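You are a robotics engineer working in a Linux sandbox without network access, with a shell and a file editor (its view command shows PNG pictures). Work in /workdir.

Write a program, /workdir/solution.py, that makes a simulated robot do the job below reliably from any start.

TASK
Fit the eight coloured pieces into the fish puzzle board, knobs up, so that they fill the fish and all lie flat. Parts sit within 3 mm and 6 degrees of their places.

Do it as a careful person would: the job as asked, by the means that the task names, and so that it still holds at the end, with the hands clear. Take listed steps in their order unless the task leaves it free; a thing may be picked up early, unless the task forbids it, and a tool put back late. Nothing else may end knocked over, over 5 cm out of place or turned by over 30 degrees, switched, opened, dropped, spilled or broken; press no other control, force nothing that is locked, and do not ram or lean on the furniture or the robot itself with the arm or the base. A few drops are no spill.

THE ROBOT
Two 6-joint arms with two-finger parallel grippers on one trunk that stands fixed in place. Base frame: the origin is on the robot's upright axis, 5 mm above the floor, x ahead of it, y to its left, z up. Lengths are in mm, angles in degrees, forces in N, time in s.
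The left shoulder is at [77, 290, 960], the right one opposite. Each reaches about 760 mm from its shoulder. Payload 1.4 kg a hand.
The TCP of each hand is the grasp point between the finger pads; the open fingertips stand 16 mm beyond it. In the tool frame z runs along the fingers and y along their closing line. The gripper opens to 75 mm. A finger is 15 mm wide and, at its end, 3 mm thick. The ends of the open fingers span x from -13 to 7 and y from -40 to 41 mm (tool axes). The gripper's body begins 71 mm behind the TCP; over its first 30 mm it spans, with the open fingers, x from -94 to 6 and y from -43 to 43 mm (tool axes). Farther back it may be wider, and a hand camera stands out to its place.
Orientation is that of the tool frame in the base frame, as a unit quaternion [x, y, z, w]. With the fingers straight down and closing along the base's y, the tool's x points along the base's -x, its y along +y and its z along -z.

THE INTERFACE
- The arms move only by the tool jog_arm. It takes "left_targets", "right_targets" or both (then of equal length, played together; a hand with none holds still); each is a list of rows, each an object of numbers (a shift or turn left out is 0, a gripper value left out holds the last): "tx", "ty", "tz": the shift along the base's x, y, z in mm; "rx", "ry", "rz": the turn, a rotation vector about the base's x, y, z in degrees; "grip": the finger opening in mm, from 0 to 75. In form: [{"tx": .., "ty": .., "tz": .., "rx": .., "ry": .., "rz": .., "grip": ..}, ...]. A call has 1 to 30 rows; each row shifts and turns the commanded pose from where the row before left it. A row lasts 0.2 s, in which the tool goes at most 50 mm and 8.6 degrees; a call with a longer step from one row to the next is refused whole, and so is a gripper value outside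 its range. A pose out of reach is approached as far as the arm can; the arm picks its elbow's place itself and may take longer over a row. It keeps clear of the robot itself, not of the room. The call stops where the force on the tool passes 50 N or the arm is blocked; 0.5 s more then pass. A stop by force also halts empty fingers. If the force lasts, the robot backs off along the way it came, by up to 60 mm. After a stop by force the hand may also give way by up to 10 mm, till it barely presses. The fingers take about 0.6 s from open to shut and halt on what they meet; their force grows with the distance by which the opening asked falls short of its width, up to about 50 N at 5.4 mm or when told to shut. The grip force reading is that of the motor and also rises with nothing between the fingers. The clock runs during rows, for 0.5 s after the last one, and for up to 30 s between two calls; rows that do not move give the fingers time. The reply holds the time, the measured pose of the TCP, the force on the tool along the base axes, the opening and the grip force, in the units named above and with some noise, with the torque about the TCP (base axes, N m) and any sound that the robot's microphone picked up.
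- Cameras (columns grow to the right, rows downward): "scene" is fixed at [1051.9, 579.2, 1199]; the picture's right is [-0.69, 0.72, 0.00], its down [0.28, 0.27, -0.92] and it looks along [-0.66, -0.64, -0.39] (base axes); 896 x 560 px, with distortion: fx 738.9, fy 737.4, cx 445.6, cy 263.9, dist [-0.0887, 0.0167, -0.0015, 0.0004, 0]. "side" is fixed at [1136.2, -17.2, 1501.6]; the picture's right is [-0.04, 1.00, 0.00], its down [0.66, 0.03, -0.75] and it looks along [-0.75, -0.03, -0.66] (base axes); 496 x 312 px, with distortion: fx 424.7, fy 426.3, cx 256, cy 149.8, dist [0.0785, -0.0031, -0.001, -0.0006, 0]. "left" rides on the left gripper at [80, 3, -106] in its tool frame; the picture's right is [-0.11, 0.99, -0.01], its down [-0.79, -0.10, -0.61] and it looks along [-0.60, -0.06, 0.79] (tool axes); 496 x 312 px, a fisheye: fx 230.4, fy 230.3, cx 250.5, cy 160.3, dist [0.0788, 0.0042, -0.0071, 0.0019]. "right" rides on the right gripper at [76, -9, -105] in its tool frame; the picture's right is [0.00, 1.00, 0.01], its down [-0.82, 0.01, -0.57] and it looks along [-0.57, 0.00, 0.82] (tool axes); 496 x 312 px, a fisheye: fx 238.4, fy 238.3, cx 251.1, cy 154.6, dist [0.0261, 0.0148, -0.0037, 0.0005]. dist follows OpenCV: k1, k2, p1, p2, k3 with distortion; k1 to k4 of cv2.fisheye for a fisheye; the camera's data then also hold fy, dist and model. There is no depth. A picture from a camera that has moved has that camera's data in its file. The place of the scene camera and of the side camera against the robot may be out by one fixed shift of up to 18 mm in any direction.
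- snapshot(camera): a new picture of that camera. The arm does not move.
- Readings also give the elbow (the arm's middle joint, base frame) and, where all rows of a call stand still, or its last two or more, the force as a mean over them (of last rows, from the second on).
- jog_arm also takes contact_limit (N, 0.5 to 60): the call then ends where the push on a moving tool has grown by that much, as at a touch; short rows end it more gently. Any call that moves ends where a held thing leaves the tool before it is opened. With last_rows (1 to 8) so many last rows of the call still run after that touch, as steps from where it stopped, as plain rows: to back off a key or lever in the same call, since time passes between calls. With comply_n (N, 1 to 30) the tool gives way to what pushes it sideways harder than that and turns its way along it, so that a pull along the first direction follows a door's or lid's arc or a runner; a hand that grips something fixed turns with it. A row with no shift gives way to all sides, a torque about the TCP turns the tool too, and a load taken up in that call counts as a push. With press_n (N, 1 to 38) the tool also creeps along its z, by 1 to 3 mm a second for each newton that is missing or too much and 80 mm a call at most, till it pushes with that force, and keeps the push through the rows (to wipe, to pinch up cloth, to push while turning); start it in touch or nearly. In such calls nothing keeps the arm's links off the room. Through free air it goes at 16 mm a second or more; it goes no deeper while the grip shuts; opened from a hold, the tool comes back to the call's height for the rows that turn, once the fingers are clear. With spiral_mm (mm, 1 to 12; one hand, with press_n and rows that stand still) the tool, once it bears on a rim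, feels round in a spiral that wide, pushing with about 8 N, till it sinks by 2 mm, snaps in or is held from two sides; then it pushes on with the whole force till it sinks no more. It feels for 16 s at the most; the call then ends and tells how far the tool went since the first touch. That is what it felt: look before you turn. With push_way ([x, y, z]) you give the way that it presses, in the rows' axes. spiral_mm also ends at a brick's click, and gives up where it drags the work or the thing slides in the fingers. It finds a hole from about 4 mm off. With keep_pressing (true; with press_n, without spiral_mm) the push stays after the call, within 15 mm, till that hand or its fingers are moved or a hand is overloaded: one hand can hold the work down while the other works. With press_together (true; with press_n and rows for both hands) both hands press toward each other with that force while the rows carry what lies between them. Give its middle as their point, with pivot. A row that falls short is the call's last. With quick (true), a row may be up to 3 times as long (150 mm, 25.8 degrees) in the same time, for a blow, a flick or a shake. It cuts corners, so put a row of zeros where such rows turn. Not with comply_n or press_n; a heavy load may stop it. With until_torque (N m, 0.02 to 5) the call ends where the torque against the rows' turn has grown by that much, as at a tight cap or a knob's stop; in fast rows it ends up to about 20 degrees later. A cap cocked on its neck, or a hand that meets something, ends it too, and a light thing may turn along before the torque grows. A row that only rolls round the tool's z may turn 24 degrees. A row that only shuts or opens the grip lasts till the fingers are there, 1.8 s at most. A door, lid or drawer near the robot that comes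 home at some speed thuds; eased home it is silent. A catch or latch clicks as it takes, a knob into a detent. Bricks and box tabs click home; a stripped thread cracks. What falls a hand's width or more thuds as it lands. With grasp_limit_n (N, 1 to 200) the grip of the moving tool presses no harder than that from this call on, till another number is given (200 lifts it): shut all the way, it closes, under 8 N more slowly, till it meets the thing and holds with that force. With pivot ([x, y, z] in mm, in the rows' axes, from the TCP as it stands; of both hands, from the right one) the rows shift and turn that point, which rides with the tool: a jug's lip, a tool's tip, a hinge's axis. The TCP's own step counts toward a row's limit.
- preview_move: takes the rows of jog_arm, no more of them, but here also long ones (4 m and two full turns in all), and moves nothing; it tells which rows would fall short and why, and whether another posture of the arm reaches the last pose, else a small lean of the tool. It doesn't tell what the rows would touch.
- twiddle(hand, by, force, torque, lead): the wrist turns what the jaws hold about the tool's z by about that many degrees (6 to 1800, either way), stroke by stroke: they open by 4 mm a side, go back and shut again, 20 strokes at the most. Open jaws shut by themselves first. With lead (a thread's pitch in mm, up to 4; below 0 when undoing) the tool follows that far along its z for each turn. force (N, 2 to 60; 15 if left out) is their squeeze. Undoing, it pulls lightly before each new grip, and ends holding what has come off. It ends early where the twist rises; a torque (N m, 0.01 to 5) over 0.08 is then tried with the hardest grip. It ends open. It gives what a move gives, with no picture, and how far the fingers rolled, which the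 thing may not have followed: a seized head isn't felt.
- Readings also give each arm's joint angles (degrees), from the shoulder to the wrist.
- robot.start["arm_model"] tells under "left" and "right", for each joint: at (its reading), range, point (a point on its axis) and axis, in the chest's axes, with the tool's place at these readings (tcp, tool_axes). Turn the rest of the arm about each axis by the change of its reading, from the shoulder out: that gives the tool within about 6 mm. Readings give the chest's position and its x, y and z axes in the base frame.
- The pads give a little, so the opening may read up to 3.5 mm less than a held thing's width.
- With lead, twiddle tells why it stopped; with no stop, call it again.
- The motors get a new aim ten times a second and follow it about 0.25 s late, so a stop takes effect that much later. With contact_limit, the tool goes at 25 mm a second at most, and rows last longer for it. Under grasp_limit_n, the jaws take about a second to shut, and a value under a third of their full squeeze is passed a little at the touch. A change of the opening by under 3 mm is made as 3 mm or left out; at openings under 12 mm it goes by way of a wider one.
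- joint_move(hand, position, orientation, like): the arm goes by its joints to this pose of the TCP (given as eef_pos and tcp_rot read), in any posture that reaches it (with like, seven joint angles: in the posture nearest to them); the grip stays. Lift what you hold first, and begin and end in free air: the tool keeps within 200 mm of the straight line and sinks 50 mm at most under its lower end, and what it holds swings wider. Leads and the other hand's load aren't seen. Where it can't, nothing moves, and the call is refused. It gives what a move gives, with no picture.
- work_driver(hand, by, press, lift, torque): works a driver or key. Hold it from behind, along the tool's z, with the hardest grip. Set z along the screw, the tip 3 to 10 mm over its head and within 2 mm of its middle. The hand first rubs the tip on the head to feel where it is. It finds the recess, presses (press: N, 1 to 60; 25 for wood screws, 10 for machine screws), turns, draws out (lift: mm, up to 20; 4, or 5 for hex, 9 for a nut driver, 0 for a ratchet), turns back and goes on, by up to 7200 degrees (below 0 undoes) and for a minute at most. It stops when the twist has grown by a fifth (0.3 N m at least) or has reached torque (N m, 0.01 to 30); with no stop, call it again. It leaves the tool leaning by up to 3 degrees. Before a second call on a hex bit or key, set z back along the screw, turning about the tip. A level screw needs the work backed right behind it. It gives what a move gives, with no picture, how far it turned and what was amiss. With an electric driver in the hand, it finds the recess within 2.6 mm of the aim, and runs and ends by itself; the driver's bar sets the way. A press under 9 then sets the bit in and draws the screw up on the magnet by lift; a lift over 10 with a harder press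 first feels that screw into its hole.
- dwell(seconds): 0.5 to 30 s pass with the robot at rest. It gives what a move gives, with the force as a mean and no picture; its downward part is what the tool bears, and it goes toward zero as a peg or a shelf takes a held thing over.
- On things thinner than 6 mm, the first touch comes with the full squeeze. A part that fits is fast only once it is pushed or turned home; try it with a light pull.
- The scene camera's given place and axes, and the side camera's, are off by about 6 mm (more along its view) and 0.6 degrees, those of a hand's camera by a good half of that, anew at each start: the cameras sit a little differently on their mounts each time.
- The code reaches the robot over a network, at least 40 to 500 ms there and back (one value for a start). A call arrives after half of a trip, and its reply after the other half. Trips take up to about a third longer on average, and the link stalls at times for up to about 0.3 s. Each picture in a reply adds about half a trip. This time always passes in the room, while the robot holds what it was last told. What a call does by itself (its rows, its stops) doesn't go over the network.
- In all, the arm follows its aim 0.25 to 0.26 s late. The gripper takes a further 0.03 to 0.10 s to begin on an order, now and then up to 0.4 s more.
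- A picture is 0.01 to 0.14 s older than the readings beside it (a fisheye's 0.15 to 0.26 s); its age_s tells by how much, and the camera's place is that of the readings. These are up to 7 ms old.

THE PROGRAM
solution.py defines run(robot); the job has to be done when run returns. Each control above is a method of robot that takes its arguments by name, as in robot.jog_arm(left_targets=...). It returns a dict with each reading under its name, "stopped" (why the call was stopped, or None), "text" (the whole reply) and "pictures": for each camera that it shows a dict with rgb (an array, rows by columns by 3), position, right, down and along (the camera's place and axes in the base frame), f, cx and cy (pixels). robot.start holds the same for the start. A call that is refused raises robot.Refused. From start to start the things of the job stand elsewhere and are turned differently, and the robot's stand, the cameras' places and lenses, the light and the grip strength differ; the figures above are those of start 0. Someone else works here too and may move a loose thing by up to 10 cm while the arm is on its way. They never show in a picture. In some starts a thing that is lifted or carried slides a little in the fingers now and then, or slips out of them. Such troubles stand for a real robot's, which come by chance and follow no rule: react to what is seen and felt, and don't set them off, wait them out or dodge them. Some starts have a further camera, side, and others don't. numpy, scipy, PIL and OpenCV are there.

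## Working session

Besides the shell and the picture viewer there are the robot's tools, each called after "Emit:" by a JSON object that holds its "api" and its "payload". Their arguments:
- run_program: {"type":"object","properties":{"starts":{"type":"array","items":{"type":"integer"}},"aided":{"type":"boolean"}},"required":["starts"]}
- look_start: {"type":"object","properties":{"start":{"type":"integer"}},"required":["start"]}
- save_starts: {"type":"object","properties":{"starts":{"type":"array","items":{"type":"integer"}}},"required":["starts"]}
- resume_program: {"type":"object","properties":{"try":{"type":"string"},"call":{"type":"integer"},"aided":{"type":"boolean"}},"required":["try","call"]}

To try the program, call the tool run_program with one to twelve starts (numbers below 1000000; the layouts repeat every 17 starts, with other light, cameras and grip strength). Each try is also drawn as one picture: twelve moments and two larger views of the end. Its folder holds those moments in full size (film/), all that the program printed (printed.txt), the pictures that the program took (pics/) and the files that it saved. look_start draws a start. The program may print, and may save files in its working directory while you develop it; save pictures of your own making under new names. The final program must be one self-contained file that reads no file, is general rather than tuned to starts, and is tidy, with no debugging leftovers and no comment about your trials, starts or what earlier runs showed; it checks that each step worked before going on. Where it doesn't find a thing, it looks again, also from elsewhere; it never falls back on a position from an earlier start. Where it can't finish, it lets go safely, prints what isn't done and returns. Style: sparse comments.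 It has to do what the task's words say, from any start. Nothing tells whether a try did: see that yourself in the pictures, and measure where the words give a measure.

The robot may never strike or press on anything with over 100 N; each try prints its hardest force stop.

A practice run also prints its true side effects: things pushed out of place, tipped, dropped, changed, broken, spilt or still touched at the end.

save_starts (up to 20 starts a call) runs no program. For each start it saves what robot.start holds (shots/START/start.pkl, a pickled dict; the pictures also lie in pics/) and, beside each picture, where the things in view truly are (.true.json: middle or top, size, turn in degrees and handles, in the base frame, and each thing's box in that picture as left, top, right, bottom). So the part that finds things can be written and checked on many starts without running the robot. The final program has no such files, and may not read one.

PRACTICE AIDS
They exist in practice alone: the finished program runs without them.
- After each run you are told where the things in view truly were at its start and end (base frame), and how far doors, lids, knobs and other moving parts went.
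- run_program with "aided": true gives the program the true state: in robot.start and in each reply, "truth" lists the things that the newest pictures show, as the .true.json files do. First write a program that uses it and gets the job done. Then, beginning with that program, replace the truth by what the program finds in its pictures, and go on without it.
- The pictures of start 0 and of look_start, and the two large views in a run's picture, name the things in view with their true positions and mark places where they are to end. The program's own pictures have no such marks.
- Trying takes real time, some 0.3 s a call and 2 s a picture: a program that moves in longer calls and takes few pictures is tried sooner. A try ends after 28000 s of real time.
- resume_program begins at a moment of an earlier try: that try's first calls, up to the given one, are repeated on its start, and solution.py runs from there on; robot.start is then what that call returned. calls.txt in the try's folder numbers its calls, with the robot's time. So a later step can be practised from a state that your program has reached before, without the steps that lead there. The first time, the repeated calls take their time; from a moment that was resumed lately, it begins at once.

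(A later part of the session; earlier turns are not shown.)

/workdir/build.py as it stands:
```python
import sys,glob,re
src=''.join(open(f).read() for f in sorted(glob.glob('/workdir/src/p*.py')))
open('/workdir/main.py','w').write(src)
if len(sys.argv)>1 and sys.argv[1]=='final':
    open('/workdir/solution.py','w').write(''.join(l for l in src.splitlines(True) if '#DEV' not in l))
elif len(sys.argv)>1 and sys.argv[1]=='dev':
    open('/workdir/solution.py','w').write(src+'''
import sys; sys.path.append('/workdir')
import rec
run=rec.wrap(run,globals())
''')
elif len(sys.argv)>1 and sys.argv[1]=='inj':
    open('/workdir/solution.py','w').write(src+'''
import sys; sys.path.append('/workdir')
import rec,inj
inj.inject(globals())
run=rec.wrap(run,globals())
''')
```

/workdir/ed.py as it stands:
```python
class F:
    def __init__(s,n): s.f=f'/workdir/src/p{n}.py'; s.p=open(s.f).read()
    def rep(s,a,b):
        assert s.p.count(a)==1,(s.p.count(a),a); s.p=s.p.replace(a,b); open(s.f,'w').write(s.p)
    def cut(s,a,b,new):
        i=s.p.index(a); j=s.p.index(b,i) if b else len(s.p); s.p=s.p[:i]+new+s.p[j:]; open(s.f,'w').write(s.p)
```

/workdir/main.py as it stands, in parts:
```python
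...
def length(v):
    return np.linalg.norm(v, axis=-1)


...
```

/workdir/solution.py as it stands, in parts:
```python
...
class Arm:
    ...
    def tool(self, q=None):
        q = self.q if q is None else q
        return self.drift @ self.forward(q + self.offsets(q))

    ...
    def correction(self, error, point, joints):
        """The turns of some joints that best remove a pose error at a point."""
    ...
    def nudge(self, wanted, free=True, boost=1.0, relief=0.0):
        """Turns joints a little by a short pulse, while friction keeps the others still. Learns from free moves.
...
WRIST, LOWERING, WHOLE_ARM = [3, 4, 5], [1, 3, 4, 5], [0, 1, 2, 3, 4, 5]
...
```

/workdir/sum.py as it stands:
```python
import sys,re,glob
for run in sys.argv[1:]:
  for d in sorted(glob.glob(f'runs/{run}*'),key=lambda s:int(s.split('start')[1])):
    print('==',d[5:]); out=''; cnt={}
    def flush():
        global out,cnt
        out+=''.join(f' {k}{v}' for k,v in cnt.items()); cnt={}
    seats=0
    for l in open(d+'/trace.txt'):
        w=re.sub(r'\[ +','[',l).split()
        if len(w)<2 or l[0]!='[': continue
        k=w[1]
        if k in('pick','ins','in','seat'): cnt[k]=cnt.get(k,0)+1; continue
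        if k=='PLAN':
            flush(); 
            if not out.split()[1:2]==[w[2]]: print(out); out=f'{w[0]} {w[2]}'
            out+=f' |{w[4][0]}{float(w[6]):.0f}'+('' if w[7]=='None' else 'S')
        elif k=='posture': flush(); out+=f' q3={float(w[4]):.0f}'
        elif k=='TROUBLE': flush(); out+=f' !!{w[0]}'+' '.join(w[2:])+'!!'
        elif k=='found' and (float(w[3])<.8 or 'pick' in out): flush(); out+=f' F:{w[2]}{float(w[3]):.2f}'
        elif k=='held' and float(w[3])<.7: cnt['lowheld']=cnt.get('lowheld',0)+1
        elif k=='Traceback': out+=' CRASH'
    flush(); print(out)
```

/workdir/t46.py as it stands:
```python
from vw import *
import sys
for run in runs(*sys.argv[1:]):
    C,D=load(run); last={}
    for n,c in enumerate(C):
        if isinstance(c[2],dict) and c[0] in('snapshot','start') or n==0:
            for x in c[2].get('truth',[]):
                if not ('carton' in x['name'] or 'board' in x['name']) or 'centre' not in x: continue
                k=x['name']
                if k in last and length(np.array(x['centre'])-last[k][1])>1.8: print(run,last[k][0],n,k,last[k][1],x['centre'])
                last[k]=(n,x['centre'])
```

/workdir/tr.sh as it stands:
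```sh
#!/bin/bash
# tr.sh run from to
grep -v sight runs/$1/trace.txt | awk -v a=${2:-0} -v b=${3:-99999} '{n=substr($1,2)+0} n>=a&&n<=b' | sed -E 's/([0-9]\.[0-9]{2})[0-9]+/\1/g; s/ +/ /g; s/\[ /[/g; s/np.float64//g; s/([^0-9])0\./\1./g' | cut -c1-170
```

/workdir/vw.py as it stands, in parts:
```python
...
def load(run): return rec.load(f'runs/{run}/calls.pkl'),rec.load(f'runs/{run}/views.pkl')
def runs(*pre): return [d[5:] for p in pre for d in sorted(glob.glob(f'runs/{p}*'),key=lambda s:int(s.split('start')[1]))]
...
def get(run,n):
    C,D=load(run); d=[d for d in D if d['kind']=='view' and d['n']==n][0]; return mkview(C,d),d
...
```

Emit:
{"api": "run_program", "payload": {"starts": [111,113,114,115,116,120,122,124,129,137], "aided": true}}

```text
start 111: the program ran to its end; ended at 1033 s after 654 calls; force stops 0; side effects: none; picture: runs/032_start111/film.png
truly, at the start (base frame, mm): fish puzzle board middle [549.0, -202.0, 762.0], turned -89.0 degrees; yellow puzzle piece middle [468.0, 340.0, 766.0], turned 180.0 degrees; teal puzzle piece middle [408.0, -41.0, 766.0], turned -34.0 degrees; white puzzle piece middle [413.0, 43.0, 766.0], turned -1.0 degrees; orange puzzle piece middle [537.0, 18.0, 766.0], turned 71.0 degrees; blue puzzle piece middle [441.0, -444.0, 766.0], turned 147.0 degrees; red puzzle piece middle [392.0, -278.0, 766.0], turned 5.0 degrees; green puzzle piece middle [494.0, 139.0, 766.0], turned -147.0 degrees; purple puzzle piece middle [619.0, -412.0, 766.0], turned 94.0 degrees; tall table carton back long flap middle [733.0, 407.0, 900.0], turned to -0.0 degrees (shut 0.0, open 110.0); tall table carton first short flap middle [741.0, 353.0, 895.0], turned to -0.0 degrees (shut 0.0, open 110.0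); flat table carton back long flap middle [671.0, 186.0, 820.0], turned to -0.0 degrees (shut 0.0, open 110.0)
truly, at the end (base frame, mm): fish puzzle board middle [549.0, -202.0, 762.0], turned -89.0 degrees; yellow puzzle piece middle [547.0, -111.0, 781.0], turned -90.0 degrees; teal puzzle piece middle [573.0, -152.0, 781.0], turned -89.0 degrees; white puzzle piece middle [532.0, -157.0, 781.0], turned -90.0 degrees; orange puzzle piece middle [548.0, -197.0, 781.0], turned -89.0 degrees; blue puzzle piece middle [549.0, -240.0, 781.0], turned -89.0 degrees; red puzzle piece middle [550.0, -286.0, 781.0], turned -88.0 degrees; green puzzle piece middle [603.0, -196.0, 781.0], turned -89.0 degrees; purple puzzle piece middle [495.0, -205.0, 781.0], turned -89.0 degrees
truly, parts that move: tall table carton back long flap turns from 0 (shut) to 110 (open) degrees: -0 at the start, -0 to -0 on the way, -0 at the end; tall table carton first short flap turns from 0 (shut) to 110 (open) degrees: -0 at the start, -0 to -0 on the way, -0 at the end; flat table carton back long flap turns from 0 (shut) to 110 (open) degrees: -0 at the start, -0 to -0 on the way, -0 at the end; flat table carton first short flap turns from 0 (shut) to 110 (open) degrees: -0 at the start, -0 to -0 on the way, -0 at the end; tall table carton front long flap turns from 0 (shut) to 110 (open) degrees: -0 at the start, -0 to -0 on the way, -0 at the end; flat table carton second short flap turns from 0 (shut) to 110 (open) degrees: -0 at the start, -0 to -0 on the way, -0 at the end; flat table carton front long flap turns from 0 (shut) to 110 (open) degrees: -0 at the start, -0 to -0 on the way, -0 at the end
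All eight pieces lie flat in the board.
calls 654 clock 1033.1 real 1008 cpu 72

start 113: the program ran to its end; ended at 956 s after 596 calls; force stops 0; side effects: none; picture: runs/032_start113/film.png
truly, at the start (base frame, mm): fish puzzle board middle [469.0, -118.0, 769.0], turned 4.0 degrees; yellow puzzle piece middle [521.0, -393.0, 773.0], turned 48.0 degrees; teal puzzle piece middle [377.0, 178.0, 773.0], turned 173.0 degrees; white puzzle piece middle [418.0, -409.0, 773.0], turned -39.0 degrees; orange puzzle piece middle [389.0, 38.0, 773.0], turned 108.0 degrees; blue puzzle piece middle [540.0, -307.0, 773.0], turned -91.0 degrees; red puzzle piece middle [368.0, -312.0, 773.0], turned 75.0 degrees; green puzzle piece middle [590.0, 59.0, 773.0], turned -40.0 degrees; purple puzzle piece middle [422.0, 432.0, 773.0], turned 8.0 degrees; flat table carton first short flap middle [617.0, 211.0, 822.0], turned to -0.0 degrees (shut 0.0, open 110.0); flat table carton back long flap middle [607.0, 281.0, 827.0], turned to -0.0 degrees (shut 0.0, open 110.0); flat table carton front long flap middle [654.0, 271.0, 827.0], turned to -0.0 degrees (shut 0.0, open 110.0); flat table carton middle [630.0, 276.0, 790.0], turned 78.0 degrees; flat table carton second short flap middle [644.0, 340.0, 822.0], turned to -0.0 degrees (shut 0.0, open 110.0)
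truly, at the end (base frame, mm): fish puzzle board middle [469.0, -118.0, 769.0], turned 4.0 degrees; yellow puzzle piece middle [378.0, -124.0, 788.0], turned 3.0 degrees; teal puzzle piece middle [417.0, -96.0, 788.0], turned 4.0 degrees; white puzzle piece middle [425.0, -137.0, 788.0], turned 3.0 degrees; orange puzzle piece middle [464.0, -118.0, 788.0], turned 4.0 degrees; blue puzzle piece middle [506.0, -116.0, 788.0], turned 4.0 degrees; red puzzle piece middle [552.0, -113.0, 788.0], turned 4.0 degrees; green puzzle piece middle [460.0, -64.0, 788.0], turned 3.0 degrees; purple puzzle piece middle [475.0, -171.0, 788.0], turned 4.0 degrees; flat table carton back long flap middle [607.0, 281.0, 827.0], turned to -0.0 degrees (shut 0.0, open 110.0); tall table carton first short flap middle [649.0, 494.0, 907.0], turned to -0.0 degrees (shut 0.0, open 110.0); flat table carton second short flap middle [644.0, 340.0, 822.0], turned to -0.0 degrees (shut 0.0, open 110.0); flat table carton first short flap middle [617.0, 211.0, 822.0], turned to -0.0 degrees (shut 0.0, open 110.0); flat table carton middle [630.0, 276.0, 790.0], turned 78.0 degrees; tall table carton back long flap middle [676.0, 544.0, 912.0], turned to -0.0 degrees (shut 0.0, open 110.0); flat table carton front long flap middle [654.0, 271.0, 827.0], turned to -0.0 degrees (shut 0.0, open 110.0)
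truly, parts that move: flat table carton first short flap turns from 0 (shut) to 110 (open) degrees: -0 at the start, -0 to -0 on the way, -0 at the end; flat table carton back long flap turns from 0 (shut) to 110 (open) degrees: -0 at the start, -0 to -0 on the way, -0 at the end; flat table carton front long flap turns from 0 (shut) to 110 (open) degrees: -0 at the start, -0 to -0 on the way, -0 at the end; flat table carton second short flap turns from 0 (shut) to 110 (open) degrees: -0 at the start, -0 to -0 on the way, -0 at the end; tall table carton first short flap turns from 0 (shut) to 110 (open) degrees: -0 at the start, -0 to -0 on the way, -0 at the end; tall table carton back long flap turns from 0 (shut) to 110 (open) degrees: -0 at the start, -0 to -0 on the way, -0 at the end; tall table carton front long flap turns from 0 (shut) to 110 (open) degrees: -0 at the start, -0 to -0 on the way, -0 at the end
Trying again: lost sight of the green piece.
All eight pieces lie flat in the board.
calls 596 clock 956.0 real 890 cpu 67

start 114: the program ran to its end; ended at 862 s after 542 calls; force stops 0; side effects: none; picture: runs/032_start114/film.png
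truly, at the start (base frame, mm): fish puzzle board middle [527.0, -152.0, 759.0], turned -85.0 degrees; yellow puzzle piece middle [380.0, 198.0, 762.0], turned 128.0 degrees; teal puzzle piece middle [420.0, -351.0, 762.0], turned 82.0 degrees; white puzzle piece middle [506.0, 276.0, 762.0], turned 24.0 degrees; orange puzzle piece middle [355.0, 47.0, 762.0], turned 13.0 degrees; blue puzzle piece middle [556.0, -356.0, 762.0], turned 76.0 degrees; red puzzle piece middle [456.0, 94.0, 762.0], turned 33.0 degrees; green puzzle piece middle [390.0, -135.0, 762.0], turned -105.0 degrees; purple puzzle piece middle [459.0, -463.0, 762.0], turned -166.0 degrees; flat table carton first short flap middle [633.0, 159.0, 814.0], turned to -0.0 degrees (shut 0.0, open 110.0); flat table carton back long flap middle [615.0, 228.0, 818.0], turned to -0.0 degrees (shut 0.0, open 110.0)
truly, at the end (base frame, mm): fish puzzle board middle [527.0, -152.0, 759.0], turned -85.0 degrees; yellow puzzle piece middle [519.0, -65.0, 777.0], turned -85.0 degrees; teal puzzle piece middle [547.0, -102.0, 777.0], turned -85.0 degrees; white puzzle piece middle [508.0, -111.0, 777.0], turned -85.0 degrees; orange puzzle piece middle [527.0, -148.0, 777.0], turned -84.0 degrees; blue puzzle piece middle [531.0, -188.0, 777.0], turned -84.0 degrees; red puzzle piece middle [535.0, -233.0, 777.0], turned -85.0 degrees; green puzzle piece middle [579.0, -142.0, 777.0], turned -84.0 degrees; purple puzzle piece middle [476.0, -159.0, 777.0], turned -85.0 degrees; flat table carton back long flap middle [615.0, 228.0, 818.0], turned to -0.0 degrees (shut 0.0, open 110.0); flat table carton second short flap middle [646.0, 293.0, 814.0], turned to -0.0 degrees (shut 0.0, open 110.0); tall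 table carton back long flap middle [698.0, 420.0, 891.0], turned to -0.0 degrees (shut 0.0, open 110.0)
truly, parts that move: flat table carton first short flap turns from 0 (shut) to 110 (open) degrees: -0 at the start, -0 to -0 on the way, -0 at the end; flat table carton back long flap turns from 0 (shut) to 110 (open) degrees: -0 at the start, -0 to -0 on the way, -0 at the end; flat table carton front long flap turns from 0 (shut) to 110 (open) degrees: -0 at the start, -0 to -0 on the way, -0 at the end; flat table carton second short flap turns from 0 (shut) to 110 (open) degrees: -0 at the start, -0 to -0 on the way, -0 at the end; tall table carton back long flap turns from 0 (shut) to 110 (open) degrees: -0 at the start, -0 to -0 on the way, -0 at the end; tall table carton second short flap turns from 0 (shut) to 110 (open) degrees: -0 at the start, -0 to -0 on the way, -0 at the end; tall table carton first short flap turns from 0 (shut) to 110 (open) degrees: -0 at the start, -0 to -0 on the way, -0 at the end; tall table carton front long flap turns from 0 (shut) to 110 (open) degrees: -0 at the start, -0 to -0 on the way, -0 at the end
All eight pieces lie flat in the board.
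calls 542 clock 862.4 real 745 cpu 58

start 115: the program ran to its end; ended at 1173 s after 617 calls; force stops 0; side effects: none; picture: runs/032_start115/film.png
truly, at the start (base frame, mm): fish puzzle board middle [437.0, -128.0, 766.0], turned -81.0 degrees; yellow puzzle piece middle [269.0, -149.0, 770.0], turned -58.0 degrees; teal puzzle piece middle [404.0, 302.0, 770.0], turned -47.0 degrees; white puzzle piece middle [292.0, -450.0, 770.0], turned 15.0 degrees; orange puzzle piece middle [330.0, 106.0, 770.0], turned 73.0 degrees; blue puzzle piece middle [483.0, -359.0, 770.0], turned -129.0 degrees; red puzzle piece middle [274.0, 289.0, 770.0], turned 74.0 degrees; green puzzle piece middle [386.0, 168.0, 770.0], turned 2.0 degrees; purple puzzle piece middle [331.0, -358.0, 770.0], turned -59.0 degrees; flat table carton first short flap middle [526.0, 170.0, 822.0], turned to -0.0 degrees (shut 0.0, open 110.0); flat table carton back long flap middle [511.0, 243.0, 826.0], turned to -0.0 degrees (shut 0.0, open 110.0); flat table carton front long flap middle [562.0, 236.0, 826.0], turned to -0.0 degrees (shut 0.0, open 110.0); flat table carton middle [536.0, 240.0, 787.0], turned 82.0 degrees; flat table carton second short flap middle [547.0, 309.0, 822.0], turned to -0.0 degrees (shut 0.0, open 110.0); dark red pen middle [603.0, 242.0, 760.0], turned 82.0 degrees; carving wrapped in paper middle [679.0, -181.0, 770.0], turned 178.0 degrees
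truly, at the end (base frame, mm): fish puzzle board middle [437.0, -128.0, 766.0], turned -81.0 degrees; yellow puzzle piece middle [421.0, -28.0, 787.0], turned -82.0 degrees; teal puzzle piece middle [457.0, -69.0, 787.0], turned -82.0 degrees; white puzzle piece middle [412.0, -81.0, 787.0], turned -82.0 degrees; orange puzzle piece middle [436.0, -123.0, 787.0], turned -81.0 degrees; blue puzzle piece middle [443.0, -170.0, 787.0], turned -81.0 degrees; red puzzle piece middle [451.0, -221.0, 787.0], turned -81.0 degrees; green puzzle piece middle [496.0, -112.0, 787.0], turned -81.0 degrees; purple puzzle piece middle [378.0, -140.0, 787.0], turned -81.0 degrees; tall table carton back long flap middle [571.0, 508.0, 909.0], turned to -0.0 degrees (shut 0.0, open 110.0); flat table carton back long flap middle [511.0, 243.0, 826.0], turned to -0.0 degrees (shut 0.0, open 110.0); flat table carton second short flap middle [547.0, 309.0, 822.0], turned to -0.0 degrees (shut 0.0, open 110.0); tall table carton first short flap middle [611.0, 467.0, 904.0], turned to -0.0 degrees (shut 0.0, open 110.0); flat table carton front long flap middle [562.0, 236.0, 826.0], turned to -0.0 degrees (shut 0.0, open 110.0); flat table carton middle [536.0, 240.0, 787.0], turned 82.0 degrees; flat table carton first short flap middle [526.0, 170.0, 822.0], turned to -0.0 degrees (shut 0.0, open 110.0)
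truly, parts that move: flat table carton first short flap turns from 0 (shut) to 110 (open) degrees: -0 at the start, -0 to -0 on the way, -0 at the end; flat table carton back long flap turns from 0 (shut) to 110 (open) degrees: -0 at the start, -0 to -0 on the way, -0 at the end; flat table carton front long flap turns from 0 (shut) to 110 (open) degrees: -0 at the start, -0 to -0 on the way, -0 at the end; flat table carton second short flap turns from 0 (shut) to 110 (open) degrees: -0 at the start, -0 to -0 on the way, -0 at the end; tall table carton back long flap turns from 0 (shut) to 110 (open) degrees: -0 at the start, -0 to -0 on the way, -0 at the end; tall table carton first short flap turns from 0 (shut) to 110 (open) degrees: -0 at the start, -0 to -0 on the way, -0 at the end; tall table carton front long flap turns from 0 (shut) to 110 (open) degrees: -0 at the start, -0 to -0 on the way, -0 at the end; tall table carton second short flap turns from 0 (shut) to 110 (open) degrees: -0 at the start, -0 to -0 on the way, -0 at the end
All eight pieces lie flat in the board.
calls 617 clock 1172.5 real 1064 cpu 67

start 116: the program ran to its end; ended at 1105 s after 565 calls; force stops 0; side effects: none; picture: runs/032_start116/film.png
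truly, at the start (base frame, mm): fish puzzle board middle [354.0, -141.0, 770.0], turned 7.0 degrees; yellow puzzle piece middle [310.0, 173.0, 774.0], turned 73.0 degrees; teal puzzle piece middle [417.0, 366.0, 774.0], turned 161.0 degrees; white puzzle piece middle [303.0, -307.0, 774.0], turned 44.0 degrees; orange puzzle piece middle [439.0, -295.0, 774.0], turned -108.0 degrees; blue puzzle piece middle [416.0, -393.0, 774.0], turned 133.0 degrees; red puzzle piece middle [285.0, -399.0, 774.0], turned 95.0 degrees; green puzzle piece middle [426.0, 64.0, 774.0], turned 76.0 degrees; purple puzzle piece middle [312.0, 282.0, 774.0], turned -145.0 degrees; flat table carton first short flap middle [525.0, 184.0, 826.0], turned to -0.0 degrees (shut 0.0, open 110.0); flat table carton back long flap middle [516.0, 258.0, 831.0], turned to -0.0 degrees (shut 0.0, open 110.0); flat table carton front long flap middle [566.0, 246.0, 831.0], turned to -0.0 degrees (shut 0.0, open 110.0); flat table carton middle [541.0, 252.0, 791.0], turned 77.0 degrees; carving wrapped in paper middle [648.0, -178.0, 773.0], turned 173.0 degrees; pale pink wrapping sheet middle [654.0, -295.0, 763.0], its own corners [[774.0, -366.0, 760.0], [766.0, -209.0, 771.0], [536.0, -224.0, 766.0], [543.0, -378.0, 764.0]], 100% lying open; dark red pen middle [610.0, 248.0, 765.0], turned 77.0 degrees
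truly, at the end (base frame, mm): fish puzzle board middle [354.0, -141.0, 770.0], turned 7.0 degrees; yellow puzzle piece middle [254.0, -153.0, 791.0], turned 6.0 degrees; teal puzzle piece middle [295.0, -119.0, 791.0], turned 7.0 degrees; white puzzle piece middle [306.0, -164.0, 791.0], turned 6.0 degrees; orange puzzle piece middle [348.0, -141.0, 791.0], turned 7.0 degrees; blue puzzle piece middle [395.0, -136.0, 791.0], turned 7.0 degrees; red puzzle piece middle [446.0, -130.0, 791.0], turned 6.0 degrees; green puzzle piece middle [340.0, -81.0, 791.0], turned 6.0 degrees; purple puzzle piece middle [363.0, -199.0, 791.0], turned 7.0 degrees; flat table carton back long flap middle [516.0, 258.0, 831.0], turned to -0.0 degrees (shut 0.0, open 110.0); tall table carton first short flap middle [589.0, 494.0, 895.0], turned to -0.0 degrees (shut 0.0, open 110.0); flat table carton front long flap middle [566.0, 246.0, 831.0], turned to -0.0 degrees (shut 0.0, open 110.0); flat table carton middle [541.0, 252.0, 791.0], turned 77.0 degrees; tall table carton back long flap middle [618.0, 538.0, 900.0], turned to -0.0 degrees (shut 0.0, open 110.0); flat table carton first short flap middle [525.0, 184.0, 826.0], turned to -0.0 degrees (shut 0.0, open 110.0); tall table carton front long flap middle [640.0, 481.0, 900.0], turned to -0.0 degrees (shut 0.0, open 110.0)
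truly, parts that move: flat table carton first short flap turns from 0 (shut) to 110 (open) degrees: -0 at the start, -0 to -0 on the way, -0 at the end; flat table carton back long flap turns from 0 (shut) to 110 (open) degrees: -0 at the start, -0 to -0 on the way, -0 at the end; flat table carton front long flap turns from 0 (shut) to 110 (open) degrees: -0 at the start, -0 to -0 on the way, -0 at the end; tall table carton first short flap turns from 0 (shut) to 110 (open) degrees: -0 at the start, -0 to -0 on the way, -0 at the end; tall table carton front long flap turns from 0 (shut) to 110 (open) degrees: -0 at the start, -0 to -0 on the way, -0 at the end; tall table carton back long flap turns from 0 (shut) to 110 (open) degrees: -0 at the start, -0 to -0 on the way, -0 at the end; flat table carton second short flap turns from 0 (shut) to 110 (open) degrees: -0 at the start, -0 to -0 on the way, -0 at the end
Trying again: could not bring the fingers to the yellow knob.
All eight pieces lie flat in the board.
calls 565 clock 1104.3 real 965 cpu 65

start 120: the program ran to its end; ended at 1022 s after 570 calls; force stops 0; side effects: none; picture: runs/032_start120/film.png
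truly, at the start (base frame, mm): fish puzzle board middle [497.0, -185.0, 766.0], turned -75.0 degrees; yellow puzzle piece middle [339.0, -226.0, 770.0], turned -47.0 degrees; teal puzzle piece middle [459.0, 176.0, 770.0], turned 24.0 degrees; white puzzle piece middle [484.0, -475.0, 770.0], turned 1.0 degrees; orange puzzle piece middle [453.0, 41.0, 770.0], turned -168.0 degrees; blue puzzle piece middle [590.0, -488.0, 770.0], turned 99.0 degrees; red puzzle piece middle [407.0, -400.0, 770.0], turned 93.0 degrees; green puzzle piece middle [604.0, 24.0, 770.0], turned -171.0 degrees; purple puzzle piece middle [521.0, 275.0, 770.0], turned 17.0 degrees; tall table carton back long flap middle [657.0, 418.0, 899.0], turned to -0.0 degrees (shut 0.0, open 110.0); tall table carton first short flap middle [665.0, 365.0, 895.0], turned to -0.0 degrees (shut 0.0, open 110.0); tall table carton middle [685.0, 404.0, 824.0], turned 63.0 degrees; tall table carton front long flap middle [713.0, 390.0, 899.0], turned to -0.0 degrees (shut 0.0, open 110.0)
truly, at the end (base frame, mm): fish puzzle board middle [497.0, -185.0, 766.0], turned -75.0 degrees; yellow puzzle piece middle [473.0, -94.0, 786.0], turned -76.0 degrees; teal puzzle piece middle [510.0, -129.0, 786.0], turned -76.0 degrees; white puzzle piece middle [469.0, -145.0, 786.0], turned -75.0 degrees; orange puzzle piece middle [496.0, -181.0, 786.0], turned -75.0 degrees; blue puzzle piece middle [507.0, -224.0, 786.0], turned -76.0 degrees; red puzzle piece middle [519.0, -270.0, 786.0], turned -75.0 degrees; green puzzle piece middle [550.0, -166.0, 786.0], turned -75.0 degrees; purple puzzle piece middle [444.0, -202.0, 786.0], turned -75.0 degrees; tall table carton back long flap middle [657.0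, 418.0, 899.0], turned to -0.0 degrees (shut 0.0, open 110.0); tall table carton first short flap middle [665.0, 365.0, 895.0], turned to -0.0 degrees (shut 0.0, open 110.0)
truly, parts that move: tall table carton back long flap turns from 0 (shut) to 110 (open) degrees: -0 at the start, -0 to -0 on the way, -0 at the end; tall table carton first short flap turns from 0 (shut) to 110 (open) degrees: -0 at the start, -0 to -0 on the way, -0 at the end; tall table carton front long flap turns from 0 (shut) to 110 (open) degrees: -0 at the start, -0 to -0 on the way, -0 at the end; flat table carton first short flap turns from 0 (shut) to 110 (open) degrees: -0 at the start, -0 to -0 on the way, -0 at the end; flat table carton back long flap turns from 0 (shut) to 110 (open) degrees: -0 at the start, -0 to -0 on the way, -0 at the end; flat table carton front long flap turns from 0 (shut) to 110 (open) degrees: -0 at the start, -0 to -0 on the way, -0 at the end; flat table carton second short flap turns from 0 (shut) to 110 (open) degrees: -0 at the start, -0 to -0 on the way, -0 at the end
All eight pieces lie flat in the board.
calls 570 clock 1021.3 real 908 cpu 59

start 122: the program ran to its end; ended at 812 s after 521 calls; force stops 0; side effects: none; picture: runs/032_start122/film.png
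truly, at the start (base frame, mm): fish puzzle board middle [526.0, -156.0, 754.0], turned -95.0 degrees; yellow puzzle piece middle [568.0, 72.0, 757.0], turned -159.0 degrees; teal puzzle piece middle [371.0, -87.0, 757.0], turned 58.0 degrees; white puzzle piece middle [572.0, -445.0, 757.0], turned 123.0 degrees; orange puzzle piece middle [448.0, 226.0, 757.0], turned -74.0 degrees; blue puzzle piece middle [416.0, -462.0, 757.0], turned -110.0 degrees; red puzzle piece middle [416.0, -359.0, 757.0], turned 76.0 degrees; green puzzle piece middle [606.0, -345.0, 757.0], turned 13.0 degrees; purple puzzle piece middle [468.0, 82.0, 757.0], turned 118.0 degrees; flat table carton first short flap middle [658.0, 150.0, 808.0], turned to -0.0 degrees (shut 0.0, open 110.0); flat table carton back long flap middle [644.0, 221.0, 813.0], turned to -0.0 degrees (shut 0.0, open 110.0)
truly, at the end (base frame, mm): fish puzzle board middle [526.0, -156.0, 754.0], turned -95.0 degrees; yellow puzzle piece middle [534.0, -60.0, 774.0], turned -95.0 degrees; teal puzzle piece middle [557.0, -106.0, 774.0], turned -95.0 degrees; white puzzle piece middle [512.0, -108.0, 774.0], turned -95.0 degrees; orange puzzle piece middle [526.0, -151.0, 774.0], turned -95.0 degrees; blue puzzle piece middle [523.0, -197.0, 774.0], turned -94.0 degrees; red puzzle piece middle [518.0, -246.0, 774.0], turned -95.0 degrees; green puzzle piece middle [584.0, -155.0, 774.0], turned -95.0 degrees; purple puzzle piece middle [468.0, -154.0, 774.0], turned -94.0 degrees
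truly, parts that move: flat table carton first short flap turns from 0 (shut) to 110 (open) degrees: -0 at the start, -0 to -0 on the way, -0 at the end; flat table carton back long flap turns from 0 (shut) to 110 (open) degrees: -0 at the start, -0 to -0 on the way, -0 at the end; flat table carton front long flap turns from 0 (shut) to 110 (open) degrees: -0 at the start, -0 to -0 on the way, -0 at the end; tall table carton first short flap turns from 0 (shut) to 110 (open) degrees: -0 at the start, -0 to -0 on the way, -0 at the end; tall table carton back long flap turns from 0 (shut) to 110 (open) degrees: -0 at the start, -0 to -0 on the way, -0 at the end; tall table carton front long flap turns from 0 (shut) to 110 (open) degrees: -0 at the start, -0 to -0 on the way, -0 at the end; flat table carton second short flap turns from 0 (shut) to 110 (open) degrees: -0 at the start, -0 to -0 on the way, -0 at the end
All eight pieces lie flat in the board.
calls 521 clock 812.0 real 727 cpu 64

start 124: the program ran to its end; ended at 844 s after 529 calls; force stops 0; side effects: none; picture: runs/032_start124/film.png
truly, at the start (base frame, mm): fish puzzle board middle [497.0, -61.0, 761.0], turned 173.0 degrees; yellow puzzle piece middle [549.0, -408.0, 765.0], turned -1.0 degrees; teal puzzle piece middle [419.0, 135.0, 765.0], turned 21.0 degrees; white puzzle piece middle [550.0, 397.0, 765.0], turned -54.0 degrees; orange puzzle piece middle [379.0, -301.0, 765.0], turned -124.0 degrees; blue puzzle piece middle [448.0, -409.0, 765.0], turned -106.0 degrees; red puzzle piece middle [569.0, 87.0, 765.0], turned 106.0 degrees; green puzzle piece middle [531.0, -264.0, 765.0], turned 177.0 degrees; purple puzzle piece middle [426.0, 280.0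, 765.0], turned 28.0 degrees
truly, at the end (base frame, mm): fish puzzle board middle [497.0, -61.0, 761.0], turned 173.0 degrees; yellow puzzle piece middle [590.0, -73.0, 781.0], turned 173.0 degrees; teal puzzle piece middle [544.0, -94.0, 781.0], turned 173.0 degrees; white puzzle piece middle [545.0, -51.0, 781.0], turned 173.0 degrees; orange puzzle piece middle [502.0, -63.0, 781.0], turned 173.0 degrees; blue puzzle piece middle [458.0, -57.0, 781.0], turned 173.0 degrees; red puzzle piece middle [411.0, -51.0, 781.0], turned 173.0 degrees; green puzzle piece middle [495.0, -118.0, 781.0], turned 173.0 degrees; purple puzzle piece middle [502.0, -7.0, 781.0], turned 174.0 degrees
truly, parts that move: flat table carton first short flap turns from 0 (shut) to 110 (open) degrees: -0 at the start, -0 to -0 on the way, -0 at the end; flat table carton back long flap turns from 0 (shut) to 110 (open) degrees: -0 at the start, -0 to -0 on the way, -0 at the end; tall table carton back long flap turns from 0 (shut) to 110 (open) degrees: -0 at the start, -0 to -0 on the way, -0 at the end; tall table carton first short flap turns from 0 (shut) to 110 (open) degrees: -0 at the start, -0 to -0 on the way, -0 at the end; tall table carton front long flap turns from 0 (shut) to 110 (open) degrees: -0 at the start, -0 to -0 on the way, -0 at the end; flat table carton second short flap turns from 0 (shut) to 110 (open) degrees: -0 at the start, -0 to -0 on the way, -0 at the end; flat table carton front long flap turns from 0 (shut) to 110 (open) degrees: -0 at the start, -0 to -0 on the way, -0 at the end
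All eight pieces lie flat in the board.
calls 529 clock 843.4 real 788 cpu 71

start 129: the program ran to its end; ended at 1109 s after 562 calls; force stops 0; side effects: none; picture: runs/032_start129/film.png
truly, at the start (base frame, mm): fish puzzle board middle [458.0, -154.0, 758.0], turned 16.0 degrees; yellow puzzle piece middle [578.0, -340.0, 761.0], turned 112.0 degrees; teal puzzle piece middle [368.0, 172.0, 761.0], turned 167.0 degrees; white puzzle piece middle [552.0, -427.0, 761.0], turned 157.0 degrees; orange puzzle piece middle [425.0, 397.0, 761.0], turned -43.0 degrees; blue puzzle piece middle [417.0, -429.0, 761.0], turned 147.0 degrees; red puzzle piece middle [376.0, -354.0, 761.0], turned 109.0 degrees; green puzzle piece middle [562.0, 81.0, 761.0], turned 17.0 degrees; purple puzzle piece middle [426.0, 96.0, 761.0], turned -14.0 degrees; flat table carton first short flap middle [595.0, 173.0, 815.0], turned to -0.0 degrees (shut 0.0, open 110.0); flat table carton back long flap middle [579.0, 246.0, 820.0], turned to -0.0 degrees (shut 0.0, open 110.0); flat table carton front long flap middle [630.0, 239.0, 820.0], turned to -0.0 degrees (shut 0.0, open 110.0); flat table carton middle [605.0, 242.0, 780.0], turned 82.0 degrees; flat table carton second short flap middle [614.0, 312.0, 815.0], turned to -0.0 degrees (shut 0.0, open 110.0); tall table carton first short flap middle [618.0, 404.0, 883.0], turned to -0.0 degrees (shut 0.0, open 110.0); tall table carton back long flap middle [587.0, 446.0, 888.0], turned to -0.0 degrees (shut 0.0, open 110.0)
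truly, at the end (base frame, mm): fish puzzle board middle [458.0, -154.0, 758.0], turned 16.0 degrees; yellow puzzle piece middle [373.0, -178.0, 776.0], turned 16.0 degrees; teal puzzle piece middle [404.0, -144.0, 776.0], turned 16.0 degrees; white puzzle piece middle [420.0, -181.0, 776.0], turned 16.0 degrees; orange puzzle piece middle [453.0, -155.0, 776.0], turned 15.0 degrees; blue puzzle piece middle [493.0, -144.0, 776.0], turned 15.0 degrees; red puzzle piece middle [536.0, -131.0, 776.0], turned 16.0 degrees; green puzzle piece middle [438.0, -104.0, 776.0], turned 15.0 degrees; purple puzzle piece middle [473.0, -203.0, 776.0], turned 16.0 degrees; tall table carton back long flap middle [587.0, 446.0, 888.0], turned to -0.0 degrees (shut 0.0, open 110.0); tall table carton first short flap middle [618.0, 404.0, 883.0], turned to -0.0 degrees (shut 0.0, open 110.0); tall table carton second short flap middle [617.0, 488.0, 883.0], turned to -0.0 degrees (shut 0.0, open 110.0); flat table carton back long flap middle [579.0, 246.0, 820.0], turned to -0.0 degrees (shut 0.0, open 110.0); tall table carton middle [617.0, 446.0, 814.0], turned 91.0 degrees; tall table carton front long flap middle [648.0, 446.0, 888.0], turned to -0.0 degrees (shut 0.0, open 110.0); flat table carton second short flap middle [614.0, 312.0, 815.0], turned to -0.0 degrees (shut 0.0, open 110.0)
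truly, parts that move: flat table carton first short flap turns from 0 (shut) to 110 (open) degrees: -0 at the start, -0 to -0 on the way, -0 at the end; flat table carton back long flap turns from 0 (shut) to 110 (open) degrees: -0 at the start, -0 to -0 on the way, -0 at the end; flat table carton front long flap turns from 0 (shut) to 110 (open) degrees: -0 at the start, -0 to -0 on the way, -0 at the end; flat table carton second short flap turns from 0 (shut) to 110 (open) degrees: -0 at the start, -0 to -0 on the way, -0 at the end; tall table carton first short flap turns from 0 (shut) to 110 (open) degrees: -0 at the start, -0 to -0 on the way, -0 at the end; tall table carton back long flap turns from 0 (shut) to 110 (open) degrees: -0 at the start, -0 to -0 on the way, -0 at the end; tall table carton second short flap turns from 0 (shut) to 110 (open) degrees: -0 at the start, -0 to -0 on the way, -0 at the end; tall table carton front long flap turns from 0 (shut) to 110 (open) degrees: -0 at the start, -0 to -0 on the way, -0 at the end
Trying again: lost sight of the white piece.
All eight pieces lie flat in the board.
calls 562 clock 1108.8 real 928 cpu 68

start 137: the program ran to its end; ended at 1007 s after 580 calls; force stops 0; side effects: none; picture: runs/032_start137/film.png
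truly, at the start (base frame, mm): fish puzzle board middle [497.0, -185.0, 766.0], turned -75.0 degrees; yellow puzzle piece middle [339.0, -226.0, 770.0], turned -47.0 degrees; teal puzzle piece middle [459.0, 176.0, 770.0], turned 24.0 degrees; white puzzle piece middle [484.0, -475.0, 770.0], turned 1.0 degrees; orange puzzle piece middle [453.0, 41.0, 770.0], turned -168.0 degrees; blue puzzle piece middle [590.0, -488.0, 770.0], turned 99.0 degrees; red puzzle piece middle [407.0, -400.0, 770.0], turned 93.0 degrees; green puzzle piece middle [604.0, 24.0, 770.0], turned -171.0 degrees; purple puzzle piece middle [521.0, 275.0, 770.0], turned 17.0 degrees; flat table carton first short flap middle [639.0, 128.0, 820.0], turned to -0.0 degrees (shut 0.0, open 110.0); flat table carton back long flap middle [628.0, 199.0, 825.0], turned to -0.0 degrees (shut 0.0, open 110.0); flat table carton front long flap middle [676.0, 189.0, 825.0], turned to -0.0 degrees (shut 0.0, open 110.0); flat table carton middle [652.0, 194.0, 787.0], turned 79.0 degrees; flat table carton second short flap middle [665.0, 260.0, 820.0], turned to -0.0 degrees (shut 0.0, open 110.0); tall table carton first short flap middle [665.0, 365.0, 895.0], turned to -0.0 degrees (shut 0.0, open 110.0)
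truly, at the end (base frame, mm): fish puzzle board middle [497.0, -185.0, 766.0], turned -75.0 degrees; yellow puzzle piece middle [473.0, -94.0, 786.0], turned -76.0 degrees; teal puzzle piece middle [509.0, -129.0, 786.0], turned -76.0 degrees; white puzzle piece middle [469.0, -145.0, 786.0], turned -76.0 degrees; orange puzzle piece middle [495.0, -181.0, 786.0], turned -75.0 degrees; blue puzzle piece middle [506.0, -224.0, 786.0], turned -75.0 degrees; red puzzle piece middle [518.0, -270.0, 786.0], turned -75.0 degrees; green puzzle piece middle [550.0, -166.0, 786.0], turned -76.0 degrees; purple puzzle piece middle [443.0, -202.0, 786.0], turned -75.0 degrees; tall table carton back long flap middle [657.0, 418.0, 899.0], turned to -0.0 degrees (shut 0.0, open 110.0); tall table carton first short flap middle [665.0, 365.0, 895.0], turned to -0.0 degrees (shut 0.0, open 110.0)
truly, parts that move: flat table carton first short flap turns from 0 (shut) to 110 (open) degrees: -0 at the start, -0 to -0 on the way, -0 at the end; flat table carton back long flap turns from 0 (shut) to 110 (open) degrees: -0 at the start, -0 to -0 on the way, -0 at the end; flat table carton front long flap turns from 0 (shut) to 110 (open) degrees: -0 at the start, -0 to -0 on the way, -0 at the end; flat table carton second short flap turns from 0 (shut) to 110 (open) degrees: -0 at the start, -0 to -0 on the way, -0 at the end; tall table carton first short flap turns from 0 (shut) to 110 (open) degrees: -0 at the start, -0 to -0 on the way, -0 at the end; tall table carton back long flap turns from 0 (shut) to 110 (open) degrees: -0 at the start, -0 to -0 on the way, -0 at the end; tall table carton front long flap turns from 0 (shut) to 110 (open) degrees: -0 at the start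, -0 to -0 on the way, -0 at the end
All eight pieces lie flat in the board.
calls 580 clock 1007.0 real 843 cpu 57
```

```bash
cd /workdir && grep -h TROUBLE runs/032*/trace.txt runs/031_start103/trace.txt | cut -c1-150; python t46.py 032 | cut -c1-200 | head -10; python - <<'E' | head -30
from vw import *
for run in runs('032')+['031_start103']:
    C,D=load(run); last={}
    for n,c in enumerate(C):
        if isinstance(c[2],dict):
            for x in c[2].get('truth') or []:
                if 'piece' in x['name']:
                    p=np.array(x['centre']); k=x['name']
                    if k not in last: last[k]=(n,p,p[2],False)
                    m,o,z,was=last[k]
                    was=was or p[2]>z+3
                    if not was and length(p-o)>5: print(run,k,m,n,(p-o).round(1))
                    last[k]=(n,p,z,was)
E
./tr.sh 032_start116 55 110 | grep -v found | head -30
```

```text
[426] TROUBLE lost sight of the green piece observe<pick
[87] TROUBLE could not bring the fingers to the yellow knob pick
[173] TROUBLE lost sight of the white piece observe<pick
[310] TROUBLE lost sight of the blue piece
032_start129 white puzzle piece 171 172 [-47.  86.   0.]
031_start103 blue puzzle piece 308 309 [-9. 64.  0.]
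[59] calibrated 756.88 1.06 [345.42 -147.15 756.89] [2.26 4.03 4.38 3.01 1.74 2.19 30.57 3.35 1.84 5.27 1.77 2.48 2.29 1.43 1.49 2.59 1.82 2.38 1.7 2.36 1.56]
[59] PLAN yellow 3.01 left lean 7.99 [264. 32.]
[59] PLAN yellow 3.01 left lean 7.99 [264. 32.]
[64] pick [2.45 -2.69 -.72 -. -.31 -.07] .94 .00
[66] pick [2.41 -2.46 .06 .19 -.46 .05] .94 -.43
[68] pick [2.44 -2.75 -.61 .3 -.21 -.46] .94 .32
[70] pick [2.41 -2.63 -.68 .48 -.13 -.41] .94 .51
[72] pick [2.19 -1.95 -. .71 -.2 .18] .95 -.24
[74] pick [2.18 -2.29 -.65 .65 -.3 -.47] .95 .25
[76] pick [2.13 -2.01 -.43 .78 -.38 -.25] .94 -.04
[78] pick [2.25 -2.11 -.68 .86 -.33 -.06] .93 .20
[80] pick [2.15 -1.84 -.47 .87 -.35 -.05] .94 .08
[82] pick [2.22 -1.79 -.69 .93 -.07 -.1 ] .94 .15
[84] pick [2.18 -1.87 -.93 .94 -.07 -.33] .94 .52
[86] pick [2.15 -1.63 -.77 1.06 -.04 -.04] .93 .34
[87] TROUBLE could not bring the fingers to the yellow knob pick
[91] PLAN yellow 3.01 left lean 7.99 [288. 32.]
[97] pick [3.65 -1.69 -1.62 -.28 -.21 .13] .93 -.07
[99] pick [1.34 -.34 .12 -.07 .33 .12] .94 -.37
[101] held yellow .97 0 [.31 -.19 -.05 -.02 .09 .06] 12.2
[104] held yellow .87 0 [-.06 -.06 .08 -.16 -. -.11] 12.2
[109] PLAN yellow .06 right lean 7.01e-15 None
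```

```bash
cd /workdir && python - <<'E' | head -40
from vw import *
C,D=load('032_start116')
for d in D:
    if d['kind']=='nudge' and 60<d['n']<88:
        y=[x for x in C[d['n']+1][2]['truth'] if 'yellow' in x['name']]
        print(d['n'],np.degrees(d['wanted']).round(2),np.degrees(d['got']).round(2),np.degrees(d['A'])[3:].round(2),y[0]['centre'] if y else None,C[d['n']][2]['left_force'])
print(np.degrees(d['q']))
C,D=load('032_start113'); o=None
for n in range(390,440):
    y=[x for x in C[n][2].get('truth') or [] if 'green' in x['name']]
    if y and C[n][0]=='snapshot': print(n,y[0]['centre'])
E
```

```text
65 [ 0.    0.    0.   -0.8  -0.45 -0.  ] [-0.04  0.04  0.04 -0.24 -0.07 -0.  ] [0.85 0.9  1.  ] [310.0, 173.0, 774.0] [-1.1, 0.5, 0.3]
67 [ 0.    0.    0.   -0.77 -0.35  0.  ] [-0.1   0.01 -0.   -0.11 -0.1  -0.  ] [1.07 1.13 1.  ] [311.0, 173.0, 774.0] [-0.5, 0.1, 0.7]
69 [ 0.    0.    0.   -0.79 -0.57 -0.39] [-0.07  0.04 -0.03 -0.14 -0.12 -0.3 ] [1.29 1.31 1.  ] [311.0, 173.0, 774.0] [-1.7, 0.3, 1.7]
71 [ 0.    0.    0.   -0.77 -0.53 -0.35] [-0.04 -0.02 -0.01 -0.1  -0.18 -0.31] [1.36 1.44 1.05] [311.0, 172.0, 774.0] [-0.8, -0.3, 0.9]
73 [ 0.    0.    0.   -0.67 -0.21  0.21] [ 0.09 -0.   -0.04  0.05  0.01  0.2 ] [1.36 1.44 1.  ] [311.0, 172.0, 774.0] [-1.3, 0.9, -0.5]
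75 [ 0.    0.    0.   -0.69 -0.47 -0.41] [-0.07 -0.04  0.03 -0.04 -0.12 -0.2 ] [1.36 1.44 1.08] [311.0, 172.0, 774.0] [0.9, -0.4, -0.2]
77 [ 0.    0.    0.   -0.65 -0.34 -0.2 ] [-0.01  0.02 -0.04  0.04 -0.1  -0.3 ] [1.36 1.44 1.19] [311.0, 172.0, 774.0] [-0.8, -0.1, -0.5]
79 [ 0.    0.    0.   -0.69 -0.3  -0.  ] [-0.04  0.01  0.01 -0.1  -0.08 -0.01] [1.36 1.44 1.14] [312.0, 172.0, 774.0] [-1.4, 1.1, 0.7]
81 [ 0.    0.    0.   -0.64 -0.24 -0.  ] [ 0.12 -0.02 -0.02 -0.06 -0.07  0.02] [1.36 1.44 1.14] [312.0, 172.0, 774.0] [-0.6, 0.3, -0.6]
83 [ 0.    0.    0.   -0.65 -0.22 -0.  ] [ 0.05  0.03 -0.01 -0.06 -0.07 -0.01] [1.36 1.44 1.14] [312.0, 172.0, 774.0] [-2.1, 0.8, 0.0]
85 [ 0.    0.    0.   -0.65 -0.31 -0.29] [-0.05  0.01 -0.02 -0.02 -0.13 -0.29] [1.36 1.44 1.14] [312.0, 171.0, 774.0] [-0.9, 0.5, 0.1]
87 [ 0.    0.    0.   -0.62 -0.17 -0.  ] [ 0.03 -0.02  0.02 -0.07  0.04  0.09] [1.36 1.44 1.14] [312.0, 171.0, 774.0] [-1.0, 0.8, -0.6]Traceback (most recent call last):
  File "<stdin>", line 7, in <module>
KeyError: 'q'
```

```bash
cd /workdir && python - <<'E' | head -40
from vw import *
C,D=load('032_start113'); o=None
for n in range(405,440):
    y=[x for x in C[n][2].get('truth') or [] if 'green' in x['name']]
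    if y and C[n][0]=='snapshot': print(n,y[0]['centre'],y[0].get('yaw'))
E
./tr.sh 032_start113 400 440 | grep -v "ins \|seat\|parallax" | head -20; grep -c "pick \[" runs/03[12]*/trace.txt | head -20 | tr '\n' ' '
```

```text
406 [590.0, 59.0, 773.0] -40.0
408 [590.0, 59.0, 773.0] -40.0
410 [590.0, 59.0, 773.0] -40.0
412 [590.0, 59.0, 773.0] -40.0
415 [367.0, 65.0, 813.0] -132.0
420 [365.0, 62.0, 773.0] -132.0
426 [434.0, 68.0, 773.0] -128.0
431 [434.0, 68.0, 773.0] -128.0
434 [434.0, 68.0, 773.0] -128.0
436 [434.0, 68.0, 773.0] -128.0
438 [434.0, 68.0, 773.0] -128.0
[402] PLAN green 4.28 left lean 36.00 [360. 56.]
[402] PLAN green 4.28 left lean 36.00 [360. 56.]
[408] pick [1.23 3.68 -4.32 .33 .03 .34] .89 2.84
[410] pick [.09 .46 -1.32 -.74 .6 .27] .87 1.85
[412] held green .84 0 [.05 . .25 .05 .04 .18] 10.6
[415] held green .9 0 [-.05 .04 .08 .02 -.02 -.15] 10.6
[420] PLAN green .68 right lean 7.01e-15 None
[426] lost green {'green': (.18)}
[431] found green .88 (array([428.59, 63.61, 760.22]), (2.42))
[431] PLAN green 3.09 right lean 15.00 None
[436] pick [-3.66 1.3 -6.32 -.23 -.16 .59] .8 2.23
[438] pick [-1.46 -.74 -3.15 -.65 -1.06 .11] .84 2.14
[440] pick [.76 .28 .93 -.5 -1.85 .05] .78 2.05
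runs/031_start103/trace.txt:28 runs/031_start105/trace.txt:26 runs/031_start106/trace.txt:20 runs/031_start107/trace.txt:24 runs/031_start112/trace.txt:31 runs/032_start111/trace.txt:32 runs/032_start113/trace.txt:24 runs/032_start114/trace.txt:22 runs/032_start115/trace.txt:19 runs/032_start116/trace.txt:32 runs/032_start120/trace.txt:28 runs/032_start122/trace.txt:28 runs/032_start124/trace.txt:18 runs/032_start129/trace.txt:30 runs/032_start137/trace.txt:27 
```

```bash
cd /workdir && python - <<'E'
from ed import F
f=F(4)
f.rep('''        for step in range(12):
''','''        misses = [np.inf] * 2
        for step in range(12):
''')
f.rep('''            if max(abs(across), abs(between) / 1.5, -error[2], error[2] - 0.5) < 1.3 + 0.12 * step:
                break
            low = error[2] > 1.5
            wanted = arm.correction(error, arm.tool()[:3, 3], WRIST if -1.3 < error[2] < 1.8 else LOWERING)
            arm.nudge(wanted, not low, relief=low * (1.0 * (wanted[1] == 0) + 0.1 * step))
''','''            misses.append(max(abs(across), abs(between) / 1.5, -error[2], error[2] - 0.5))
            if misses[-1] < 1.3 + 0.12 * step:
                break
            touching = error[2] > 1.5 or (error[2] > -1.3 and misses[-1] > 0.8 * max(misses[-3:]))
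            wanted = arm.correction(error, arm.tool()[:3, 3], WRIST if -1.3 < error[2] < 1.8 else LOWERING)
            arm.nudge(wanted, not touching, relief=touching * (1.0 * (wanted[1] == 0) + 0.1 * step))
''')
E
python build.py final; awk 'length>120' solution.py; python -c "import solution"; rm -rf src_v7; cp -r src src_v7; python sum.py 032 | grep -o "ins[0-9]*" | tr -d ins | sort -n | tr '\n' ' '
```

```text
7 7 8 8 8 8 9 9 10 10 11 11 11 11 12 12 12 12 12 12 12 12 13 13 13 13 13 13 13 13 13 14 14 14 14 15 15 15 15 15 15 15 15 16 16 16 16 16 16 16 16 16 16 16 17 17 17 18 18 18 19 19 19 19 19 19 19 20 21 21 21 22 22 23 23 23 28 30 41 59 
```

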